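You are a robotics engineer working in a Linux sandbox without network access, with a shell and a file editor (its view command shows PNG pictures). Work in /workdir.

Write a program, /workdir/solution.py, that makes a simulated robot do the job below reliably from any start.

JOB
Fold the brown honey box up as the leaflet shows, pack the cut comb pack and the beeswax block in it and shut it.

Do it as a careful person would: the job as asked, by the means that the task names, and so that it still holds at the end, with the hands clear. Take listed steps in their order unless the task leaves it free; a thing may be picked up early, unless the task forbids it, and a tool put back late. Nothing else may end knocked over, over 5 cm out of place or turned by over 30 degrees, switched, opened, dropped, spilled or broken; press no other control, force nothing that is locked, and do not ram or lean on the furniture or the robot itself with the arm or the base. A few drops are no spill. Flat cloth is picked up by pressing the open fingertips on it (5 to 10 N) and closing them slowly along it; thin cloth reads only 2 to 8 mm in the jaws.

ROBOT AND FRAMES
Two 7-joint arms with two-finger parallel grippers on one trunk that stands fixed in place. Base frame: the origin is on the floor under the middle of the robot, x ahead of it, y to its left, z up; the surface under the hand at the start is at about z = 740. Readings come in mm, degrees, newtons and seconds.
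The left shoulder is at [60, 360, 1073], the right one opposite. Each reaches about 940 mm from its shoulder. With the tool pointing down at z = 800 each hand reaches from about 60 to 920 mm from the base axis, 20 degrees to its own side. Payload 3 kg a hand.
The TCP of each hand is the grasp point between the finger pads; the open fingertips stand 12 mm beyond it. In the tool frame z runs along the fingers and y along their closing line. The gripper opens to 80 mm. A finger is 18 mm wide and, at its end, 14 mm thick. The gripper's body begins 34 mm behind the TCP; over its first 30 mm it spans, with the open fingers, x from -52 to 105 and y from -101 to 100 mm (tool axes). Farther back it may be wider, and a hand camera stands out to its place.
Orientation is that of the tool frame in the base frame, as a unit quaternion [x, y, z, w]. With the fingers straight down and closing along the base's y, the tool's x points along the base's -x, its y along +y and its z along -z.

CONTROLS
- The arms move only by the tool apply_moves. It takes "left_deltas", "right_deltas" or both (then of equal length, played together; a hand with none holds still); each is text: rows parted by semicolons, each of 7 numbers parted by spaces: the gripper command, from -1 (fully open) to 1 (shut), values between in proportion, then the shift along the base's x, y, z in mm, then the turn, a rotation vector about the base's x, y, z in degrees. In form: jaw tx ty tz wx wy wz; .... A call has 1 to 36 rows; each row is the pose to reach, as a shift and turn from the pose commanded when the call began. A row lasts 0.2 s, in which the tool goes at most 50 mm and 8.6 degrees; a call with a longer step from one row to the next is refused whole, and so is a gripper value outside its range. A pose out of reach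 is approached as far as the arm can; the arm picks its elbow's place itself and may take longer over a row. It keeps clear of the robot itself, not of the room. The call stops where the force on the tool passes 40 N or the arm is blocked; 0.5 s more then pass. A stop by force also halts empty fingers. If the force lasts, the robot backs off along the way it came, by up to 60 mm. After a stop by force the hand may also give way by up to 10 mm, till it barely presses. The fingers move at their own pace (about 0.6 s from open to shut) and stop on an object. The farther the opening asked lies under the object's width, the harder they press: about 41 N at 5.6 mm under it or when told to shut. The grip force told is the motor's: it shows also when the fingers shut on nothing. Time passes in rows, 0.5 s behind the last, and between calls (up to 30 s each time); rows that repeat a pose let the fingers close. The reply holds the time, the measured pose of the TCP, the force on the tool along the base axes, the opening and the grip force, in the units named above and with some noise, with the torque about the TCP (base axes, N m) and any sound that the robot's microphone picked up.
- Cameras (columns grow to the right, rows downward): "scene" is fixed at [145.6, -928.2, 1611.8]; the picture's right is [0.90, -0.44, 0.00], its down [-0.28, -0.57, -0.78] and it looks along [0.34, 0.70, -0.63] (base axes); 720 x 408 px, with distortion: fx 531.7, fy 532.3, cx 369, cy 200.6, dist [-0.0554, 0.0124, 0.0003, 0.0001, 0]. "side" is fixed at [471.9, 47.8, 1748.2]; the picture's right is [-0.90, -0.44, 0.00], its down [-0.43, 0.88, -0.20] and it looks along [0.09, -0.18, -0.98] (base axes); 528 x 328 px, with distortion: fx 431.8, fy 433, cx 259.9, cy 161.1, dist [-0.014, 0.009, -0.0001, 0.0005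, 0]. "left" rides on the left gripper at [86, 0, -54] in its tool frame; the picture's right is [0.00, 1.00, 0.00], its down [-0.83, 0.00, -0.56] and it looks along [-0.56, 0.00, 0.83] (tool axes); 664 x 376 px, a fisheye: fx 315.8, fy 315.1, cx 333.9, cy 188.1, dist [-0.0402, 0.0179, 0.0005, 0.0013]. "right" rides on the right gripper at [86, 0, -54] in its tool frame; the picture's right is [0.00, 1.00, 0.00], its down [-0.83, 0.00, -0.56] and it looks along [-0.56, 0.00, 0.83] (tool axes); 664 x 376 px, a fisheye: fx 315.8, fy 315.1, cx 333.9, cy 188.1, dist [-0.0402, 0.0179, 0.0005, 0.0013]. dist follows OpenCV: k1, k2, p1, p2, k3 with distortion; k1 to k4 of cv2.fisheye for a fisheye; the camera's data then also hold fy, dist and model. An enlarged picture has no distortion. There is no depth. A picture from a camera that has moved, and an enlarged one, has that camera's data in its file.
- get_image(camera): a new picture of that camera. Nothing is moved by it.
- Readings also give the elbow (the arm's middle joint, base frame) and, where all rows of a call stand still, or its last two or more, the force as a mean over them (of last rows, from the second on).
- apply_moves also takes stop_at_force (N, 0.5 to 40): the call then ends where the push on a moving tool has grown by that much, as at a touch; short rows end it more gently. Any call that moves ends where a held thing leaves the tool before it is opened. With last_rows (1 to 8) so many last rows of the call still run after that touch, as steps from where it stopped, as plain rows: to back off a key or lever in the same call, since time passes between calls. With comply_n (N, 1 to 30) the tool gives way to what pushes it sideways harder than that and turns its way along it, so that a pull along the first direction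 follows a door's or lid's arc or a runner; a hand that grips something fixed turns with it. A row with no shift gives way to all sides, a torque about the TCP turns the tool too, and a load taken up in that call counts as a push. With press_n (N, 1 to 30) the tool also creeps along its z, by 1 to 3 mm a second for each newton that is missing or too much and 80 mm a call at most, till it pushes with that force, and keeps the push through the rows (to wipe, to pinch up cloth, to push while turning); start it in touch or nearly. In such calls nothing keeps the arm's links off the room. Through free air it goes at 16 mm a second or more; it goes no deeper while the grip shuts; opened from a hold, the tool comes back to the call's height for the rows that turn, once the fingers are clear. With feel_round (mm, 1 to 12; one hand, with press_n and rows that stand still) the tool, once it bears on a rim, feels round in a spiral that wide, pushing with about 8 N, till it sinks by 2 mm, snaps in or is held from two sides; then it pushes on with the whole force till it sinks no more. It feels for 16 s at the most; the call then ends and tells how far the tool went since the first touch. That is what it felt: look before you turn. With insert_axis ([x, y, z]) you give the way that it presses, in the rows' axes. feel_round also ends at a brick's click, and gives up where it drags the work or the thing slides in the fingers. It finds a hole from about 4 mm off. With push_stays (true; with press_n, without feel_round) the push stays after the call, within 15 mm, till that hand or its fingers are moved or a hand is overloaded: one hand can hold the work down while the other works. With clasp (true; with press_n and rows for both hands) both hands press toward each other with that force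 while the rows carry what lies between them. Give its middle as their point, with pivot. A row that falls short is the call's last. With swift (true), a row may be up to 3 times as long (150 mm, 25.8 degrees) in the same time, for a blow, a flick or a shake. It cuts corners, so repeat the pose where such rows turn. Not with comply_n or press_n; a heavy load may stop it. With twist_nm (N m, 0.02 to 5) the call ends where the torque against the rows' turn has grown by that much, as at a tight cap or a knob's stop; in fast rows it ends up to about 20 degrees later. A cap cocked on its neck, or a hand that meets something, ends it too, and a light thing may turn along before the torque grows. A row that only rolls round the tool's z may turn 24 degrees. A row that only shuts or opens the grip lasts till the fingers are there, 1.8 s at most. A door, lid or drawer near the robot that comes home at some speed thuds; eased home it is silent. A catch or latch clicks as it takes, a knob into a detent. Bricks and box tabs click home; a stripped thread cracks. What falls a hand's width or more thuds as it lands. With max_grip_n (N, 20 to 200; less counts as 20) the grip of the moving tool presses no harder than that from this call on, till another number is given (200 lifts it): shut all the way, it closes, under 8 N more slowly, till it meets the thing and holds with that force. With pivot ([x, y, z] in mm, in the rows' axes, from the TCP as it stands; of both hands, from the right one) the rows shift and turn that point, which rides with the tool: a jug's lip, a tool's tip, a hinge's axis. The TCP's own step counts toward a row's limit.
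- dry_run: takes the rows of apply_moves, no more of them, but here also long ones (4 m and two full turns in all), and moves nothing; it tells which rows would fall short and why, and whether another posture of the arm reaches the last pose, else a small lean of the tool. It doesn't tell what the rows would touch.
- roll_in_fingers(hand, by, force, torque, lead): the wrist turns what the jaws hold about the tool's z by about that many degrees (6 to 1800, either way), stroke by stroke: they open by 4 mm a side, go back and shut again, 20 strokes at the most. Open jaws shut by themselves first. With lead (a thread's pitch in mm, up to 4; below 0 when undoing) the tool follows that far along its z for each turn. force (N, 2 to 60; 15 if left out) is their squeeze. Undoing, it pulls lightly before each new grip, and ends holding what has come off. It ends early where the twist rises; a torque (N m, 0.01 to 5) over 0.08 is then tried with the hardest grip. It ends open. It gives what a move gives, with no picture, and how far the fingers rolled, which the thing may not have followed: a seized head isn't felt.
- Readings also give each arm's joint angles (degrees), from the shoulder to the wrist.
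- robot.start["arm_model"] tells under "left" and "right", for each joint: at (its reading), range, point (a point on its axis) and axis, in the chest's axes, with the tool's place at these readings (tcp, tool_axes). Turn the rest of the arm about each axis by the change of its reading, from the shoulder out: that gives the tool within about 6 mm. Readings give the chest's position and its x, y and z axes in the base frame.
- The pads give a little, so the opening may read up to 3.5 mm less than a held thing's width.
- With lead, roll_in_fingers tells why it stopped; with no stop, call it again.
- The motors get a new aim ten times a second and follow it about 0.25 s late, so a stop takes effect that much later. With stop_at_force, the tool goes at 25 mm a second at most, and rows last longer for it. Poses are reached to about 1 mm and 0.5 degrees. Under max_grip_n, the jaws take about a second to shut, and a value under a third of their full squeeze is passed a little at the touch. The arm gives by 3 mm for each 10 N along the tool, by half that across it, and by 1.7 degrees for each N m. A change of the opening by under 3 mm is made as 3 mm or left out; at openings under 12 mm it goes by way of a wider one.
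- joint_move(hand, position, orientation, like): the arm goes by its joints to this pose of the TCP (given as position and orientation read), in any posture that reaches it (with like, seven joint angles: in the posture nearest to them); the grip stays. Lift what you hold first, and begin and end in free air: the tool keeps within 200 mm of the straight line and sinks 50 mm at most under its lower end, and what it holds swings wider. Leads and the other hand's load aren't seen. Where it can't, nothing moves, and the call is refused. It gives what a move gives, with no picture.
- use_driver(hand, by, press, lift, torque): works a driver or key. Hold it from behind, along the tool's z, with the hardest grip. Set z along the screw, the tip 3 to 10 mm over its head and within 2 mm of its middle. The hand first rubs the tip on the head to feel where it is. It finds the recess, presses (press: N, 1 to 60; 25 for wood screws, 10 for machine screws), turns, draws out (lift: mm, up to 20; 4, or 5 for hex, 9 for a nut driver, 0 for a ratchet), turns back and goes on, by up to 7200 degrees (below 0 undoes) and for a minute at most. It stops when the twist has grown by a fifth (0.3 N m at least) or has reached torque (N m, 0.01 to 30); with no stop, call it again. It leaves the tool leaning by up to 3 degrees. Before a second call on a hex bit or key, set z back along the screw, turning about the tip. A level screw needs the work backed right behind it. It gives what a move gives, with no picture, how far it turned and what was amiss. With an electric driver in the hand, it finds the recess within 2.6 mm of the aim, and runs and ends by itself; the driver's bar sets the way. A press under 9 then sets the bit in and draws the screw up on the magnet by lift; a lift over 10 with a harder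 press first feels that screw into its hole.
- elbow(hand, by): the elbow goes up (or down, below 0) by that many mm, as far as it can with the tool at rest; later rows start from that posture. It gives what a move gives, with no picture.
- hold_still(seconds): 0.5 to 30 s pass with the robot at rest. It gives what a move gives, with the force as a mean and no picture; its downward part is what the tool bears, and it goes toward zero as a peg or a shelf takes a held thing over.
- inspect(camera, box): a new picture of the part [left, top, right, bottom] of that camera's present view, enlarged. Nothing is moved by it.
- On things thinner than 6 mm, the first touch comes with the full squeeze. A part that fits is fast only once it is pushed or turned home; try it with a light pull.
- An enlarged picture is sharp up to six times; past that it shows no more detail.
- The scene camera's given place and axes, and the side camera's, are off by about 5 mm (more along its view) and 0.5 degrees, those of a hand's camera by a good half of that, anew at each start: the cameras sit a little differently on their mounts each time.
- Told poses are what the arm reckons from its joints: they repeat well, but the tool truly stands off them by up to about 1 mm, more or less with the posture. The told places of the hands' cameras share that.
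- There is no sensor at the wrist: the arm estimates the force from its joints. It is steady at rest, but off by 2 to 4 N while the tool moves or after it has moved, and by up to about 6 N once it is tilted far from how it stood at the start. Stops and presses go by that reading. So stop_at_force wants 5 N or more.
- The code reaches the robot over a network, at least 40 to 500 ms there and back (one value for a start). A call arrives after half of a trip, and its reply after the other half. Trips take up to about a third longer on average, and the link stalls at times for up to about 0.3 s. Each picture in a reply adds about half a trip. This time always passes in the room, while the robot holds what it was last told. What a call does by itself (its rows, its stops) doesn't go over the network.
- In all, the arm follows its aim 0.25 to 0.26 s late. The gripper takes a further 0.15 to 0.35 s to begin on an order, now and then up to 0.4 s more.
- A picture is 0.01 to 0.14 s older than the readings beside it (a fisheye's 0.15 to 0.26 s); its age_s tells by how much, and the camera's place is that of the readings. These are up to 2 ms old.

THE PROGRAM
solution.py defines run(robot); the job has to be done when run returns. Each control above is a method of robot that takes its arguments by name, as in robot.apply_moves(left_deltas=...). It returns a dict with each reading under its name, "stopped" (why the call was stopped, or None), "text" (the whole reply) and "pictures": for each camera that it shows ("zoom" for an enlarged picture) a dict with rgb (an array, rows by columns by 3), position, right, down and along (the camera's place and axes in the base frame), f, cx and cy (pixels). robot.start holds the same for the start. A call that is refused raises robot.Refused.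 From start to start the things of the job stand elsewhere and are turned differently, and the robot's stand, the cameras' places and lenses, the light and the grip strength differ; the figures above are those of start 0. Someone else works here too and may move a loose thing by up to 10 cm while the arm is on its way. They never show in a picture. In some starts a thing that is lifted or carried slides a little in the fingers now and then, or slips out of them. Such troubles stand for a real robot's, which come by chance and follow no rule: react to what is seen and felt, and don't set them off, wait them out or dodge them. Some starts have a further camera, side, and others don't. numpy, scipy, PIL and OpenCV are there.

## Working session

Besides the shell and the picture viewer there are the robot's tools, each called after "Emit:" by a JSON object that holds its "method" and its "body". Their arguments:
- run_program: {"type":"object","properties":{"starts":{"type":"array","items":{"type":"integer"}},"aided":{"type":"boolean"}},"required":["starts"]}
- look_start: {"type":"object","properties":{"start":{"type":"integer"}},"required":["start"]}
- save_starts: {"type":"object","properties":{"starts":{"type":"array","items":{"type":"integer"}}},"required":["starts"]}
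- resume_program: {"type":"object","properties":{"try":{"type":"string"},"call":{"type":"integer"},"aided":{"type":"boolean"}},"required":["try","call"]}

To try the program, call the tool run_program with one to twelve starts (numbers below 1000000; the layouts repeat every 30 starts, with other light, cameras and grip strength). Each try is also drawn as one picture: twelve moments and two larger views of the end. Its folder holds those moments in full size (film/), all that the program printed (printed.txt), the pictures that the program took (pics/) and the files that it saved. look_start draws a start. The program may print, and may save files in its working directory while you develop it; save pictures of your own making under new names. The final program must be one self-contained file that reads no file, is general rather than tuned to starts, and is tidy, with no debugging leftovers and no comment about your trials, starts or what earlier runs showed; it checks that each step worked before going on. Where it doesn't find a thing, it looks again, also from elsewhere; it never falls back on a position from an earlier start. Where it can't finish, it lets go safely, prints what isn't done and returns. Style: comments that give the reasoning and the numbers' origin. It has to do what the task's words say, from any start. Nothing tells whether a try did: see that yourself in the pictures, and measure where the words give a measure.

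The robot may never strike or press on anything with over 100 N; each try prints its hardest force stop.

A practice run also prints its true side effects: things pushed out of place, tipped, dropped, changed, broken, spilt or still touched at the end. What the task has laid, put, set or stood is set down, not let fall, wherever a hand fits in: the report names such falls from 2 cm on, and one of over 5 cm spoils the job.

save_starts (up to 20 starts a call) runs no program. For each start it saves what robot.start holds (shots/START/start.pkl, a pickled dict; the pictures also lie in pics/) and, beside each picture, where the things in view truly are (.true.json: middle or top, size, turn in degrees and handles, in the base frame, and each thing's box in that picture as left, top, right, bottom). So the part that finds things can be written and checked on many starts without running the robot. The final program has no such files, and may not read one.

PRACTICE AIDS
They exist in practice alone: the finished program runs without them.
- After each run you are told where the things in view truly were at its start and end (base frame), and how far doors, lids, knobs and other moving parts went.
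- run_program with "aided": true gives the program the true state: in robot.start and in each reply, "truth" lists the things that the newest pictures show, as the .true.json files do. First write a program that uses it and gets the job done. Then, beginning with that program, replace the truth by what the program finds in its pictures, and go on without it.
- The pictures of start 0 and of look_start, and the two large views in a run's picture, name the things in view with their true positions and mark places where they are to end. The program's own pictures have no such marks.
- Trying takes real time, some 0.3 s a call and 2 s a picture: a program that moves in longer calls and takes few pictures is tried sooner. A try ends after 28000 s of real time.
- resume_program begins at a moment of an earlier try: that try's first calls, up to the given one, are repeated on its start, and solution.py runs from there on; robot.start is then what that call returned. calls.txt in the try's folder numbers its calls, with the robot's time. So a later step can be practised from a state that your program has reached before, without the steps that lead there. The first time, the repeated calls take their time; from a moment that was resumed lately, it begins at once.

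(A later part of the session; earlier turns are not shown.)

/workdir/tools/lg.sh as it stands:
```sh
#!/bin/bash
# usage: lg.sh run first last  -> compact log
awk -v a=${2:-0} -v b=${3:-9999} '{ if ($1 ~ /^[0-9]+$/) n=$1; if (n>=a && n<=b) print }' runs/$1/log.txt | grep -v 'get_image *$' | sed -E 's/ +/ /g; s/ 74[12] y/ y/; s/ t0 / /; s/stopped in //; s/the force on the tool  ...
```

```bash
cd /workdir
ls runs/048_start5 runs/048_start5/film; tools/lg.sh 048_start5 262 430 170 | grep -v 'hold_still *$' | grep -v 'stroke\|bite' | tail -118
```

```text
runs/048_start5:
calls.txt
film
film.png
log.txt
looks.pkl
pics
printed.txt
solution.py
truth.pkl

runs/048_start5/film:
00_0s.png
01_39s.png
02_75s.png
03_104s.png
04_155s.png
05_224s.png
06_316s.png
07_440s.png
08_608s.png
09_715s.png
10_835s.png
11_961s.png
271 592.9 view:494 box 486 -43 y5.0 L(26.6 195.8 165.1)(106.6 195.6 165.0) g80.0 f0.1 F(-1 -1 0) 
 SEE 484.8 -42.5 y5.1 err(-1.1 0.6 0.1) fw=88/89 wt=82/82 iw=98/97 rs=89/89 rfe=104/90 rbe=101/80 rlw=95/95 ls=92/89 lfe=111/90 lbe=125/79 ag 1.02 1.01 True
283 617.6 view:494 box 487 -43 y4.6 L(24.0 195.4 165.8)(104.0 195.7 165.7) g80.0 f0.0 F(-0 -0 -0) 
 SEE 486.4 -42.8 y4.8 err(-0.6 0.2 0.1) fw=90/89 wt=82/82 iw=98/98 rs=90/89 rfe=104/90 rbe=101/80 rlw=95/95 ls=92/89 lfe=111/90 lbe=125/79 llw=16/18 ag 1.01 1.01 True
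297 656.3 view:494 box 489 -43 y4.3 L(24.4 195.4 165.5)(104.2 195.8 165.4) g79.8 f0.0 F(-0 -0 0) 
 SEE 488.0 -43.0 y4.3 err(-1.0 0.1 -0.0) fw=89/89 wt=82/81 iw=98/98 rs=90/89 rfe=104/90 rbe=101/80 rlw=95/89 ls=92/89 lfe=111/90 lbe=125/79 llw=93/94 ag 0.99 1.00 True
299 658.4 view:494 box 489 -43 y4.3 L(-108.2 194.9 165.5)(-28.4 194.8 165.4) g79.8 f0.1 F(-0 -1 1) 
 SEE 487.2 -43.1 y4.1 err(-1.8 0.0 -0.2) fw=89/89 wt=82/81 iw=98/98 rs=92/89 rfe=104/90 rbe=101/80 rlw=89/89 ls=89/89 lfe=111/90 lbe=125/79 llw=93/94 ag 1.04 1.02 True
301 662.1 view:494 box 489 -43 y4.3 L(-23.6 38.7 165.5)(-23.7 118.5 165.2) g79.8 f0.1 F(1 -1 1) 
 SEE 488.4 -42.6 y4.1 err(-0.6 0.4 -0.2) fw=88/89 wt=80/81 iw=98/98 rs=92/89 rfe=104/90 rbe=101/80 rlw=88/89 ls=89/89 lfe=111/90 lbe=125/79 llw=94/94 ag 0.99 0.98 True
313 686.9 view:494 box 489 -48 y3.9 L(-22.7 42.9 165.8)(-23.1 122.9 165.7) g80.0 f0.0 F(1 -1 -1) 
 SEE 489.2 -47.5 y4.1 err(0.2 0.5 0.2) fw=88/89 wt=79/81 iw=98/98 lf=19/18 rs=91/89 rfe=104/90 rbe=101/80 rlw=90/89 ls=89/89 lfe=111/90 lbe=125/79 llw=94/94 ag 0.99 0.99 
326 722.4 view:494 box 490 -54 y4.3 L(-21.9 44.8 165.4)(-21.9 124.3 165.3) g79.5 f0.1 F(0 -0 0) 
 SEE 488.9 -53.8 y3.9 err(-1.1 0.3 -0.3) fw=89/89 wt=79/81 iw=98/98 lf=72/73 rs=91/89 rfe=104/90 rbe=101/79 rlw=90/89 ls=89/89 lfe=111/90 lbe=125/79 llw=94/94 ag 0.96 0.9
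328 726.2 start_back_wall:1128 box 490 -54 y4.3 L(57.0 167.1 91.8)(87.2 166.7 91.9) g30.2 f0.0 F(-1 -1 2) 
329 728.6 hold_front:1098 box 490 -54 y4.3 R(18.4 -51.6 56.6)(-21.6 -51.5 56.6) g40.0 f0.2 F(-3 -0 0) 
330 730.9 hold_front:1099 box 490 -54 y4.3 R(18.7 -50.3 52.5)(-21.3 -50.1 52.4) g40.0 f0.1 F(-4 0 18) fw=90 
331 733.5 start_back_wall:1130 box 490 -54 y4.3 L(56.4 167.6 19.0)(86.6 167.4 19.1) g30.2 f0.0 F(1 -0 2) 
332 734.7 start_back_wall:1131 box 490 -54 y4.3 L(70.9 167.2 18.8)(73.7 167.2 18.8) g2.8 f21.6 F(1 -1 1) rlw=90 
333 738.8 start_back_wall:1132 box 490 -54 746 y4.0 t4 L(70.7 122.8 91.6)(73.5 122.8 91.6) g2.8 f22.3 F(1 6 0) rbe=80 l=22 bw=25 lfe=91 rfe=91 fw=91 
334 740.4 start_back_wall:1133 box 490 -54 745 y4.0 t4 hold_still rbe=81 l=20 bw=28 
335 742.6 start_back_wall:1134 box 490 -54 y4.0 t1 L(69.7 155.2 50.8)(72.5 155.2 50.8) g2.8 f21.0 F(1 -6 1) rbe=80 l=9 bw=11 lfe=90 rfe=90 fw=90 
336 743.7 start_back_wall:1135 box 490 -54 y4.0 L(58.5 157.4 50.8)(83.3 157.4 50.7) g24.8 f0.1 F(1 -1 0) l=6 bw=8 fw=89 
337 745.7 start_back_wall:1136 box 490 -54 y4.0 L(58.9 140.8 100.8)(83.7 140.8 100.7) g24.8 f0.1 F(-0 -1 -1) 
338 747.4 start_back_wall:1137 box 490 -54 y4.0 L(-1.3 299.6 146.9)(-1.3 299.6 146.9) g0.0 f17.1 F(1 -1 0) fw=90 
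339 748.8 start_back_wall:1138 box 490 -54 y4.0 R(19.1 -51.2 106.1)(-20.9 -51.2 106.0) g40.0 f0.2 F(-2 1 -4) fw=89 
340 750.2 recheck:1155 box 490 -54 y4.0 L(-42.6 388.6 230.3)(-42.6 388.6 230.3) g0.0 f17.4 F(1 -1 0) 
341 752.5 view:494 box 490 -54 y4.0 R(39.0 37.3 204.2)(-41.0 37.5 204.0) g80.0 f0.1 F(1 1 -2) 
 SEE 489.0 -53.0 y4.3 err(-0.9 1.1 0.3) fw=88/89 wt=79/81 iw=98/98 bw=11/8 l=1/6 lf=71/73 rs=90/89 rfe=104/90 rbe=101/80 rlw=89/90 ls=89/89 lfe=111/90 lbe=125/79 llw=92/9
343 755.0 start_back_wall:1128 box 490 -54 y4.0 L(53.8 168.1 91.8)(83.8 168.1 91.6) g30.0 f0.0 F(-0 -1 1) 
344 757.7 hold_front:1098 box 490 -54 y4.0 R(19.0 -50.1 56.6)(-21.0 -50.3 56.5) g40.0 f0.1 F(-2 2 -2) 
345 759.9 hold_front:1099 box 490 -54 y4.0 R(20.1 -49.6 52.9)(-20.0 -49.8 52.8) g40.1 f0.4 F(-4 1 15) fw=90 
346 762.5 start_back_wall:1130 box 490 -54 y4.0 L(54.7 168.5 19.1)(84.7 168.6 19.0) g30.0 f0.1 F(1 -1 2) l=4 bw=4 
347 763.8 start_back_wall:1131 box 490 -55 y5.0 L(71.3 168.5 19.3)(74.1 168.4 19.3) g2.8 f22.1 F(1 -1 2) l=3 wt=82 
348 767.8 start_back_wall:1132 box 490 -55 745 y4.0 t4 L(69.8 125.2 91.3)(72.6 125.3 91.3) g2.8 f22.0 F(3 5 -0) rbe=81 l=28 bw=28 lfe=91 rfe=91 fw=91 
349 769.5 start_back_wall:1133 box 490 -55 744 y5.0 t2 hold_still rbe=83 l=22 bw=35 iw=97 
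350 771.7 start_back_wall:1134 box 490 -55 y5.0 L(71.1 156.9 50.8)(73.9 156.9 50.8) g2.8 f21.7 F(1 -6 1) rbe=80 l=13 bw=15 fw=90 
351 772.9 start_back_wall:1135 box 490 -54 y5.0 L(60.1 157.1 51.1)(84.9 156.8 51.1) g24.8 f0.0 F(0 -2 1) l=9 bw=11 lfe=90 rfe=90 
352 775.0 start_back_wall:1136 box 490 -54 y5.0 L(60.2 141.0 101.4)(85.0 140.6 101.4) g24.8 f0.0 F(1 1 0) 
353 776.6 start_back_wall:1137 box 490 -54 y5.0 L(2.2 299.8 146.9)(2.2 299.8 146.9) g0.0 f17.1 F(1 -2 -0) 
354 778.0 start_back_wall:1138 box 490 -54 y5.0 R(18.5 -51.0 105.9)(-21.5 -50.5 105.8) g40.0 f0.0 F(-1 2 -3) fw=89 iw=98 
355 779.5 recheck:1155 box 490 -54 y5.0 L(-36.3 389.5 230.8)(-36.3 389.5 230.8) g0.0 f17.2 F(1 -1 1) 
356 781.9 view:494 box 490 -54 y5.0 R(40.0 38.0 204.7)(-40.0 39.2 204.8) g80.0 f0.1 F(0 -0 -2) 
 SEE 489.0 -54.0 y4.7 err(-0.9 0.1 -0.3) fw=89/89 wt=79/82 iw=98/98 bw=17/11 l=1/9 lf=73/73 rs=89/89 rfe=104/90 rbe=100/80 rlw=90/90 ls=89/89 lfe=111/90 lbe=125/79 llw=93
358 784.4 stand_back_wall:1143 box 490 -54 y5.0 L(0.6 299.1 96.6)(0.6 299.1 96.6) g0.0 f17.3 F(0 -0 1) 
359 787.0 hold_front:1098 box 490 -54 y5.0 R(18.7 -51.8 56.3)(-21.3 -51.5 56.2) g40.0 f0.2 F(-2 1 -1) 
360 789.2 hold_front:1099 box 490 -54 y5.0 R(18.5 -51.3 52.7)(-21.5 -51.0 52.6) g40.0 f0.1 F(-4 1 15) fw=90 
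361 792.9 stand_back_wall:1145 box 490 -54 y5.0 L(-0.1 213.2 14.8)(-0.1 213.2 14.8) g0.0 f16.8 F(-0 -0 1) bw=10 lf=76 
362 800.8 stand_back_wall:1146 box 490 -54 744 y5.0 t2 L(-0.8 111.7 104.1)(-0.8 111.7 104.1) g0.0 f17.7 F(1 1 0) l=30 bw=47 lf=73 lfe=91 rfe=91 fw=91 iw=97 
363 804.8 stand_back_wall:1146 box 490 -54 743 y5.0 t1 L(-1.0 47.3 106.2)(-1.0 47.3 106.2) g0.0 f17.2 F(1 1 1) lbe=89 l=27 bw=84 
364 806.5 stand_back_wall:1147 box 490 -54 y5.0 t1 hold_still l=26 bw=85 
365 813.5 stand_back_wall:1148 box 490 -54 y5.0 L(-0.0 299.1 146.7)(-0.0 299.1 146.7) g0.0 f17.5 F(0 -1 -0) lbe=84 rbe=84 l=12 bw=39 lfe=90 rfe=90 fw=90 
366 815.0 stand_back_wall:1150 box 490 -54 y5.0 R(19.2 -51.7 105.8)(-20.8 -51.4 105.8) g40.0 f0.1 F(-0 1 -2) bw=38 fw=89 
367 816.4 recheck:1155 box 490 -54 y5.0 L(-37.3 389.7 229.7)(-37.3 389.7 229.7) g0.0 f16.9 F(2 -1 0) 
368 818.6 view:494 box 490 -54 y5.0 R(39.1 37.1 204.3)(-40.9 37.8 204.5) g80.0 f0.0 F(1 -1 -1) 
 SEE 490.3 -54.4 y4.8 err(0.2 -0.4 -0.2) fw=90/89 wt=79/82 iw=98/97 bw=41/38 l=10/12 lf=72/73 rs=90/89 rfe=104/90 rbe=100/84 rlw=91/90 ls=89/89 lfe=111/90 lbe=125/84 llw=
370 822.9 view:494 box 490 -54 y5.0 R(-74.1 -341.4 31.6)(-153.8 -334.6 31.6) g80.0 f0.1 F(0 -0 -2) 
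 FIND comb pack None
372 825.3 view:494 box 490 -54 y5.0 R(-74.6 -341.4 199.6)(-154.3 -334.5 199.6) g80.0 f0.0 F(-1 -0 -3) 
 FIND comb pack (array([ 405. , -402.8]), 90) err [-1. -0.8] -1.0
374 827.7 grasp:644 box 490 -54 y5.0 R(-75.4 -343.5 28.0)(-155.1 -336.8 28.0) g80.0 f0.0 F(-1 -0 0) 
375 830.3 grasp:645 box 490 -54 y5.0 R(-74.8 -343.3 8.4)(-154.6 -336.5 8.6) g80.0 f0.0 F(1 1 0) 
376 832.1 grasp:646 box 490 -54 y5.0 R(-87.2 -342.4 8.5)(-142.4 -337.8 8.5) g55.4 f22.3 F(1 1 -0) 
377 834.7 carry:658 box 490 -54 y5.0 R(12.7 -150.0 20.0)(-42.7 -149.6 20.0) g55.4 f21.7 F(-2 -1 -2) 
378 837.0 carry:658 box 490 -54 y5.0 R(12.8 3.7 61.0)(-42.6 4.1 61.0) g55.4 f22.2 F(0 -0 -3) 
379 839.2 carry:658 box 490 -54 y5.0 R(13.2 3.6 16.9)(-42.2 3.9 16.9) g55.4 f21.1 F(-1 -0 -1) 
380 840.6 put_in:1185 box 490 -54 y5.0 R(12.9 3.8 12.2)(-42.5 4.1 12.2) g55.4 f22.1 F(0 -1 -0) 
381 842.2 put_in:1186 box 490 -54 y5.0 R(14.9 3.7 12.2)(-44.5 4.0 12.2) g59.4 f0.1 F(0 -1 0) 
382 844.4 put_in:1187 box 490 -54 y5.0 R(15.0 3.5 59.6)(-44.4 3.8 59.6) g59.4 f0.0 F(1 0 -2) 
383 845.8 view:494 box 490 -54 y5.0 R(40.3 31.1 164.6)(-39.7 31.5 164.7) g80.0 f0.1 F(-1 -1 -1) 
 SEE 489.8 -54.4 y4.7 err(-0.3 -0.4 -0.3) fw=89/89 wt=79/82 iw=98/97 bw=40/38 l=12/12 lf=72/73 rs=90/89 rfe=104/90 rbe=100/84 rlw=92/90 ls=89/89 lfe=111/90 lbe=125/84 llw
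 FIND comb pack (array([474.4, -51. ]), 96) err [-0.6 0. ] 1.0
385 848.4 pack_goods:1215 box 490 -54 y5.0 R(37.7 3.5 59.0)(37.7 3.5 59.0) g0.0 f17.6 F(2 1 -1) 
386 850.2 pack_goods:1216 box 490 -54 y5.0 R(37.7 3.9 11.4)(37.7 3.9 11.4) g0.0 f17.4 F(1 0 -0) 
387 853.2 pack_goods:1217 box 490 -54 y5.0 R(4.1 4.0 11.6)(4.1 4.0 11.6) g0.0 f17.4 F(2 -1 -1) iw=98 
388 855.3 pack_goods:1218 box 490 -54 y5.0 R(11.5 3.9 99.4)(11.5 3.9 99.4) g0.0 f17.8 F(-1 0 -3) 
389 856.7 view:494 box 490 -54 y5.0 R(40.0 30.9 164.7)(-40.0 31.3 165.0) g80.0 f0.1 F(-1 -0 -1) 
 SEE 490.0 -53.8 y4.8 err(0.0 0.2 -0.2) fw=89/89 wt=79/82 iw=98/98 bw=41/38 l=11/12 lf=72/73 rs=90/89 rfe=104/90 rbe=100/84 rlw=92/90 ls=89/89 lfe=111/90 lbe=125/84 llw=9
 FIND comb pack (array([452.6, -52.6]), 99) err [-0.4 -0.6] 4.0
391 861.2 view:494 box 490 -54 y5.0 R(53.3 -349.1 28.3)(-26.6 -345.1 28.1) g80.0 f0.1 F(1 0 -1) 
 FIND wax block (array([ 533., -400.]), 92) err [-2. -3.] 1.0
393 862.5 grasp:644 box 490 -54 y5.0 R(53.0 -350.5 24.4)(-26.9 -346.4 24.2) g80.0 f0.1 F(2 1 -1) 
394 864.7 grasp:645 box 490 -54 y5.0 R(52.7 -350.3 8.1)(-27.2 -346.2 7.9) g80.0 f0.1 F(1 -1 -1) 
395 866.6 grasp:646 box 490 -54 y5.0 R(36.2 -349.3 8.6)(-11.3 -346.9 8.4) g47.5 f22.2 F(1 -1 -2) 
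396 868.9 carry:658 box 490 -54 y5.0 R(44.5 -150.4 20.5)(-3.0 -150.4 20.5) g47.5 f21.9 F(-2 0 -1) 
397 871.1 carry:658 box 490 -54 y5.0 R(44.8 4.1 61.0)(-2.7 4.1 61.0) g47.5 f21.7 F(0 -1 -1) 
398 872.9 carry:658 box 490 -54 y5.0 R(44.6 4.2 28.9)(-2.9 4.3 28.9) g47.5 f22.3 F(1 2 -2) 
399 874.4 put_in:1185 box 490 -54 y5.0 R(45.2 4.2 23.2)(-2.3 4.3 23.2) g47.5 f21.6 F(-0 2 -2) 
400 875.6 put_in:1186 box 490 -54 y5.0 R(47.2 4.2 23.3)(-4.3 4.3 23.3) g51.5 f0.0 F(-0 2 -1) 
401 877.5 put_in:1187 box 490 -54 y5.0 R(46.5 4.6 59.4)(-5.0 4.6 59.4) g51.5 f0.1 F(0 1 -4) 
402 878.9 view:494 box 490 -54 y5.0 R(39.9 31.6 164.4)(-40.1 31.9 164.4) g80.0 f0.0 F(0 2 -2) 
 SEE 489.5 -53.8 y4.7 err(-0.5 0.2 -0.3) fw=89/89 wt=79/82 iw=98/98 bw=40/38 l=11/12 lf=72/73 rs=89/89 rfe=104/90 rbe=100/84 rlw=91/90 ls=89/89 lfe=111/90 lbe=125/84 llw=
 FIND wax block (array([509.6, -45.2]), 95) err [-1.4 -0.2] 0.0
404 881.2 close_lid:1232 box 490 -54 y5.0 L(0.9 298.4 145.9)(0.9 298.4 145.9) g0.0 f17.3 F(2 0 1) 
405 884.0 hold_front:1098 box 490 -54 y5.0 R(19.4 -50.7 56.5)(-20.6 -50.6 56.4) g40.0 f0.1 F(-3 1 -0) 
406 886.3 hold_front:1099 box 491 -54 y5.0 R(18.4 -50.9 52.6)(-21.7 -50.7 52.4) g40.1 f0.0 F(-5 2 13) fw=90 
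407 889.3 close_lid:1234 box 491 -54 y5.0 L(-1.1 163.8 69.7)(-1.1 163.8 69.7) g0.0 f17.1 F(1 1 2) 
408 897.3 close_lid:1235 box 491 -54 y5.0 L(-1.6 42.9 104.1)(-1.6 42.9 104.1) g0.0 f17.4 F(1 1 1) l=22 bw=90 iw=97 
409 900.0 close_lid:1235 box 491 -54 y5.0 L(-1.5 14.2 81.8)(-1.5 14.2 81.8) g0.0 f17.3 F(1 2 3) lbe=90 rbe=90 l=52 bw=91 
410 904.6 close_lid:1236 box 491 -55 y5.0 R(18.3 -91.6 80.2)(-21.7 -91.4 80.0) g40.0 f0.1 F(-1 1 -4) fw=89 
411 906.0 close_lid:1237 box 491 -55 y5.0 L(-1.7 11.3 76.4)(-1.7 11.3 76.4) g0.0 f17.2 F(1 0 4) l=60 
 SEE 489.5 -53.8 y4.7 err(-1.4 1.3 -0.3) fw=89/89 wt=79/82 iw=98/97 bw=88/91 l=65/60 lf=72/73 rs=89/89 rfe=104/90 rbe=100/90 rlw=91/90 ls=89/89 lfe=111/90 lbe=125/90 llw=
413 918.4 close_lid:1240 box 491 -55 y5.0 R(18.6 -51.8 67.1)(-21.4 -51.7 67.0) g40.0 f0.0 F(-3 -1 -1) bw=90 lf=108 iw=98 
414 922.2 close_lid:1242 box 491 -55 y5.0 L(-1.6 4.6 64.7)(-1.6 4.6 64.7) g0.0 f17.8 F(0 3 4) R(17.9 -56.2 49.8)(-22.1 -56.0 49.7) g40.0 f0.1 F(-1 1 -0) l=75 lf=107 
415 925.0 close_lid:1244 box 491 -55 y5.0 R(18.2 -86.4 53.1)(-21.8 -86.3 53.0) g40.0 f0.0 F(-2 3 -2) lf=98 
416 926.3 close_lid:1246 box 491 -55 y5.0 L(-1.3 3.6 60.3)(-1.3 3.6 60.3) g0.0 f17.2 F(2 1 4) l=80 lf=97 
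417 927.3 close_lid:1246 box 491 -56 y5.0 L(-1.9 2.5 56.6)(-1.9 2.5 56.6) g0.0 f16.8 F(0 0 4) l=84 bw=91 lf=95 
418 928.4 close_lid:1246 box 491 -56 y5.0 L(-1.5 2.2 54.1)(-1.5 2.2 54.1) g0.0 f17.7 F(1 1 4) l=87 bw=90 lf=93 
419 929.4 close_lid:1246 box 491 -56 y5.0 L(-1.7 1.0 51.2)(-1.7 1.0 51.2) g0.0 f17.8 F(0 -0 5) l=90 lf=90 
420 930.5 close_lid:1246 box 491 -56 y5.0 L(-1.5 1.0 49.1)(-1.5 1.0 49.1) g0.0 f17.6 F(1 2 8) l=92 bw=91 lf=88 
421 941.1 close_lid:1249 box 491 -56 y5.0 hold_still l=93 bw=90 wt=81 
422 942.7 close_lid:1250 box 491 -56 y5.0 L(-1.6 1.1 56.9)(-1.6 1.1 56.9) g0.0 f18.0 F(1 -0 0) lbe=89 rbe=89 bw=87 lf=87 
423 944.4 close_lid:1251 box 491 -56 y5.0 L(-1.3 40.7 116.9)(-1.3 40.7 116.9) g0.0 f16.9 F(1 -1 0) R(18.2 -115.4 105.4)(-21.8 -115.3 105.3) g40.0 f0.0 F(-2 1 -2) 
425 953.0 recheck:1256 box 491 -56 y5.0 L(-27.1 510.8 229.7)(-27.1 510.8 229.7) g0.0 f17.6 F(0 -0 1) ls=90 rs=90 
426 956.1 view:494 box 491 -56 y5.0 R(-70.7 -49.4 167.3)(-84.0 29.4 167.2) g80.0 f0.0 F(0 1 -3) 
 SEE 489.8 -54.6 y4.7 err(-1.1 1.5 -0.3) fw=88/89 wt=79/81 iw=98/98 bw=89/87 l=92/93 lf=87/87 rs=92/90 rfe=104/90 rbe=100/89 rlw=91/90 ls=89/90 lfe=111/90 lbe=125/89 llw=
428 958.0 draw_out:592 box 491 -56 y5.0 L(-37.1 391.2 230.1)(-37.1 391.2 230.1) g0.0 f17.4 F(1 1 0) 
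429 960.7 draw_out:592 box 491 -56 y5.0 R(-54.7 -271.0 229.7)(-134.4 -264.3 229.5) g80.0 f0.1 F(2 -0 -3) 
```

View /workdir/runs/048_start5/film.png

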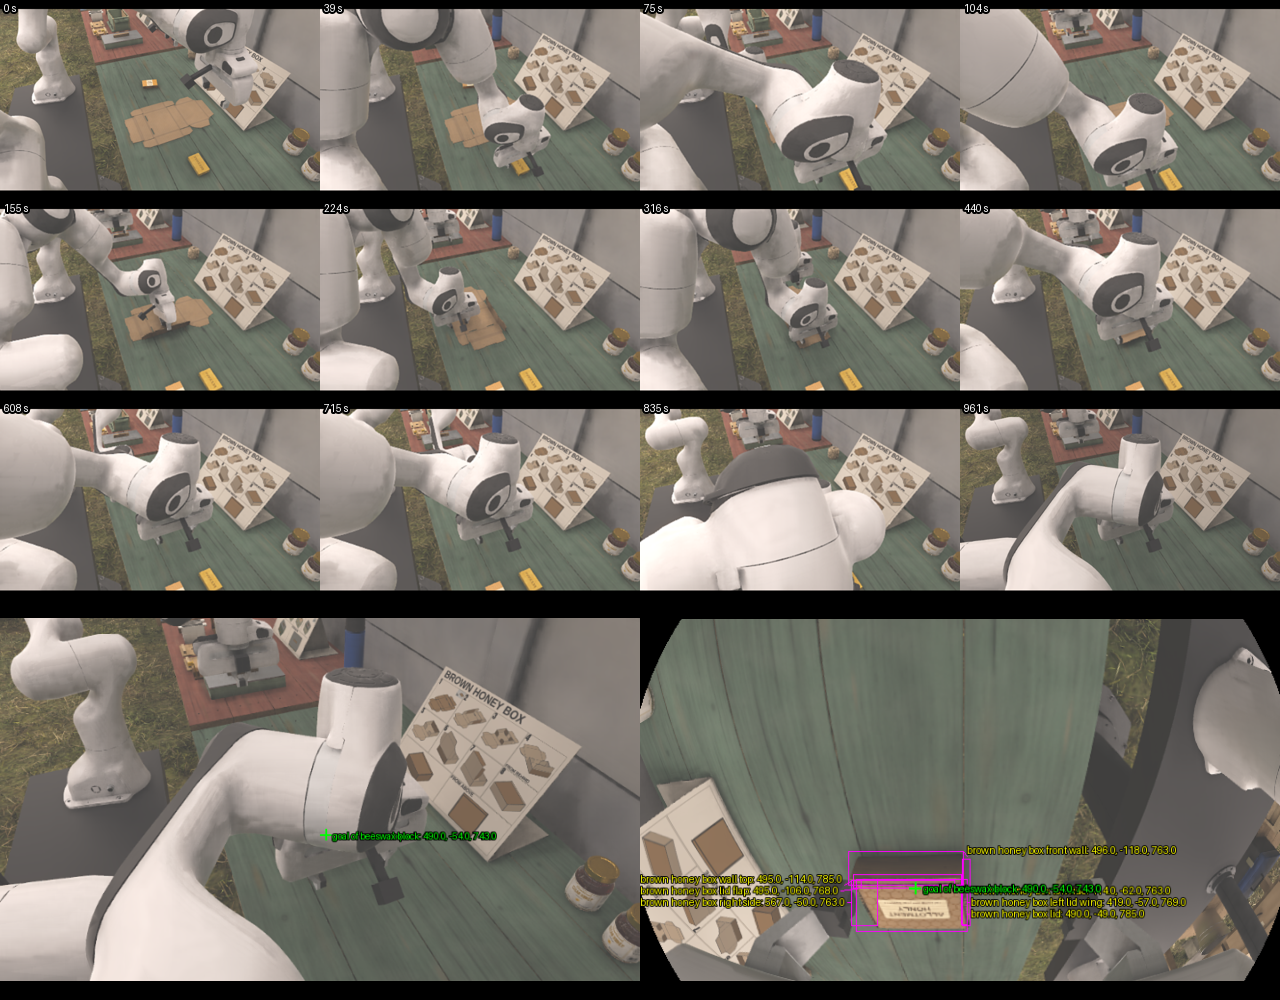

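```bash
cd /workdir; sed -n 150,153p runs/048_start6/calls.txt | cut -c1-400; tools/lg.sh 048_start6 150 170 230 | grep -v 'hold_still *$'; echo; tools/lg.sh 048_start24 208 226 230 | grep -v 'hold_still *$'; ls runs/048_start6/film runs/048_start24/film
```

```text
150 328.9 s apply_moves
151 330.3 s apply_moves
152 332.7 s apply_moves
153 336.8 s apply_moves
150 328.9 draw_out:589 box 454 -46 y0.0 R(129.1 2.4 170.0)(49.4 1.9 170.2) g79.7 f0.0 F(1 -2 2) 
151 330.3 draw_out:591 box 454 -46 y0.0 R(129.6 2.4 249.6)(49.9 2.0 249.8) g79.7 f0.0 F(0 -2 -0) 
152 332.7 draw_out:592 box 454 -46 y0.0 R(4.8 -283.8 229.4)(-74.9 -284.0 229.2) g79.7 f0.1 F(0 1 1) 
153 336.8 draw_out:589 box 454 -46 y0.0 L(-43.6 177.2 157.9)(36.0 177.5 157.7) g79.6 f0.1 F(-2 1 0) 
154 338.1 draw_out:591 box 454 -46 y0.0 L(-43.6 177.9 237.4)(36.0 178.1 237.6) g79.6 f0.1 F(-0 0 0) 
155 340.1 draw_out:592 box 454 -46 y0.0 L(-74.8 376.3 229.2)(4.8 376.1 229.4) g79.6 f0.1 F(-2 -0 0) 
156 342.7 view:494 box 454 -46 y0.0 R(39.9 -0.7 204.0)(-39.8 -1.0 204.1) g79.7 f0.1 F(1 -0 -0) 
 SEE 456.2 -44.3 y0.1 err(2.2 1.7 0.1) rs=50/48 ls=87/87 lfe=-15/-14 lbe=-16/-15 ag 1.01 1.01 True
158 345.3 act:902 box 454 -46 y0.0 R(120.3 2.5 99.9)(60.6 2.2 99.9) g59.7 f0.1 F(-0 0 1) 
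159 347.5 hold_down:611 box 454 -46 y0.0 L(-42.8 175.6 87.1)(36.8 175.6 87.3) g79.6 f0.0 F(1 1 1) left hand out of reach, approached as far as the arm can: row 7 (row 7: the arm would meet the other arm; short by 30.0 mm and 0.0 d
160 351.6 draw_out:589 box 454 -46 y0.0 R(130.6 2.2 169.7)(50.9 2.0 169.3) g79.7 f0.0 F(-1 -1 1) 
161 352.8 draw_out:591 box 454 -46 y0.0 R(131.0 1.7 249.4)(51.3 1.5 249.2) g79.7 f0.1 F(1 -0 -1) 
162 355.2 draw_out:592 box 454 -46 y0.0 R(4.9 -283.2 229.4)(-74.8 -283.7 229.2) g79.7 f0.0 F(0 0 3) 
163 359.4 draw_out:589 box 454 -46 y0.0 L(-42.2 176.4 156.5)(37.4 176.4 156.7) g79.6 f0.1 F(-2 1 -1) 
164 360.7 draw_out:591 box 454 -46 y0.0 L(-42.1 176.3 237.1)(37.5 176.4 237.3) g79.6 f0.1 F(-2 0 2) 
165 362.7 draw_out:592 box 454 -46 y0.0 L(-73.4 376.8 229.7)(6.2 377.0 229.7) g79.6 f0.1 F(-1 -1 1) 
166 365.4 view:494 box 454 -46 y0.0 R(41.9 -0.2 204.3)(-37.8 -0.5 204.1) g79.7 f0.0 F(-0 0 -0) 
 SEE 455.2 -44.2 y0.2 err(1.2 1.8 0.2) rs=50/48 ls=87/87 lfe=-14/-14 lbe=-16/-15 ag 1.03 1.03 True
168 367.9 act:902 box 454 -46 y0.0 R(118.2 2.5 99.3)(58.5 2.3 99.5) g59.7 f0.0 F(-1 1 1) 
169 370.2 hold_down:611 box 454 -46 y0.0 L(-42.6 177.3 88.3)(37.0 177.6 88.1) g79.6 f0.2 F(0 1 0) left hand out of reach, approached as far as the arm can: row 7 (row 7: the arm would meet the other arm; short by 32.0 mm and 0.0 d
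170 374.2 draw_out:589 box 454 -46 y0.0 R(129.1 2.2 168.9)(49.4 1.9 169.1) g79.7 f0.1 F(1 -0 1) 

208 450.8 draw_out:591 box 496 -40 y1.4 L(-38.6 129.9 153.3)(40.7 129.5 153.5) g79.3 f0.1 F(-1 -1 -2) 
209 452.9 draw_out:592 box 496 -40 y1.4 L(-106.3 372.0 229.6)(-27.0 370.1 229.8) g79.3 f0.0 F(-0 -1 -1) 
210 456.1 view:494 box 496 -40 y1.4 R(40.6 -21.5 203.9)(-39.4 -21.6 204.2) g80.0 f0.0 F(1 -0 1) 
 SEE 495.5 -39.8 y1.5 err(-0.4 0.2 0.0) iw=26/26 rs=82/81 rfe=32/36 rbe=120/82 ls=79/79 lfe=-12/-13 lbe=117/82 ag 0.98 0.98 True
212 457.9 act:958 box 496 -40 y1.4 R(21.8 -99.0 119.5)(-22.1 -99.4 119.7) g43.9 f0.1 F(1 1 1) 
213 460.5 hold_down:611 box 496 -40 y1.4 L(-40.4 129.9 5.9)(38.9 129.6 5.9) g79.3 f0.0 F(-1 -1 0) 
214 462.9 hold_down:612 box 496 -40 y1.4 L(-40.1 130.4 3.3)(39.4 130.2 3.5) g79.5 f0.5 F(-8 4 23) 
215 464.7 act:964 box 496 -40 y1.4 R(71.1 -102.6 10.2)(27.2 -102.9 10.4) g43.9 f0.0 F(1 -1 1) 
216 467.7 act:965 box 496 -40 y1.4 R(46.9 -87.2 6.9)(2.8 -87.5 7.1) g44.1 f0.6 F(2 -0 0) rfe=61 right hand out of reach, approached as far as the arm can: row 9 (row 9: the arm would meet the other arm; short by 3.0 mm and 0.0 deg
217 471.5 draw_out:589 box 496 -40 y1.4 R(59.9 -87.3 76.4)(-9.1 -87.8 76.6) g69.0 f0.0 F(2 1 0) rfe=36 
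218 473.3 draw_out:591 box 496 -40 y1.4 R(60.8 -86.7 155.7)(-8.2 -87.1 155.9) g69.0 f0.1 F(0 1 0) 
219 475.3 draw_out:592 box 496 -40 y1.4 R(-48.5 -288.3 229.4)(-117.4 -286.6 229.4) g69.0 f0.0 F(1 2 -0) lfe=-12 
220 479.4 draw_out:589 box 496 -40 y1.4 L(-39.6 130.3 73.0)(39.7 130.1 73.2) g79.3 f0.1 F(-0 -1 -1) 
221 480.4 draw_out:591 box 496 -40 y1.4 L(-39.2 130.5 153.9)(40.1 130.1 154.1) g79.3 f0.2 F(-0 -0 -2) 
222 482.4 draw_out:592 box 496 -40 y1.4 L(-107.0 372.8 230.0)(-27.7 370.9 230.2) g79.3 f0.1 F(-1 -2 -0) 
223 485.6 view:494 box 496 -40 y1.4 R(39.9 -22.4 204.2)(-40.1 -22.1 203.9) g80.0 f0.1 F(1 -1 1) 
 SEE 496.7 -40.4 y1.5 err(0.7 -0.4 0.0) iw=25/26 rs=82/81 rfe=33/36 rbe=120/82 ls=79/79 lfe=-13/-12 lbe=117/82 ag 0.89 0.90 True
225 488.1 act:958 box 496 -40 y1.4 R(22.8 -100.4 119.4)(-21.1 -100.4 119.4) g43.9 f0.2 F(1 1 1) 
226 490.7 hold_down:611 box 496 -40 y1.4 L(-38.6 129.4 5.3)(40.7 129.2 5.1) g79.3 f0.2 F(-0 -0 2) 
runs/048_start24/film:
00_0s.png
01_23s.png
02_47s.png
03_74s.png
04_102s.png
05_130s.png
06_166s.png
07_209s.png
08_268s.png
09_339s.png
10_424s.png
11_519s.png

runs/048_start6/film:
00_0s.png
01_20s.png
02_48s.png
03_65s.png
04_91s.png
05_112s.png
06_147s.png
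07_178s.png
08_231s.png
09_272s.png
10_343s.png
11_393s.png
```

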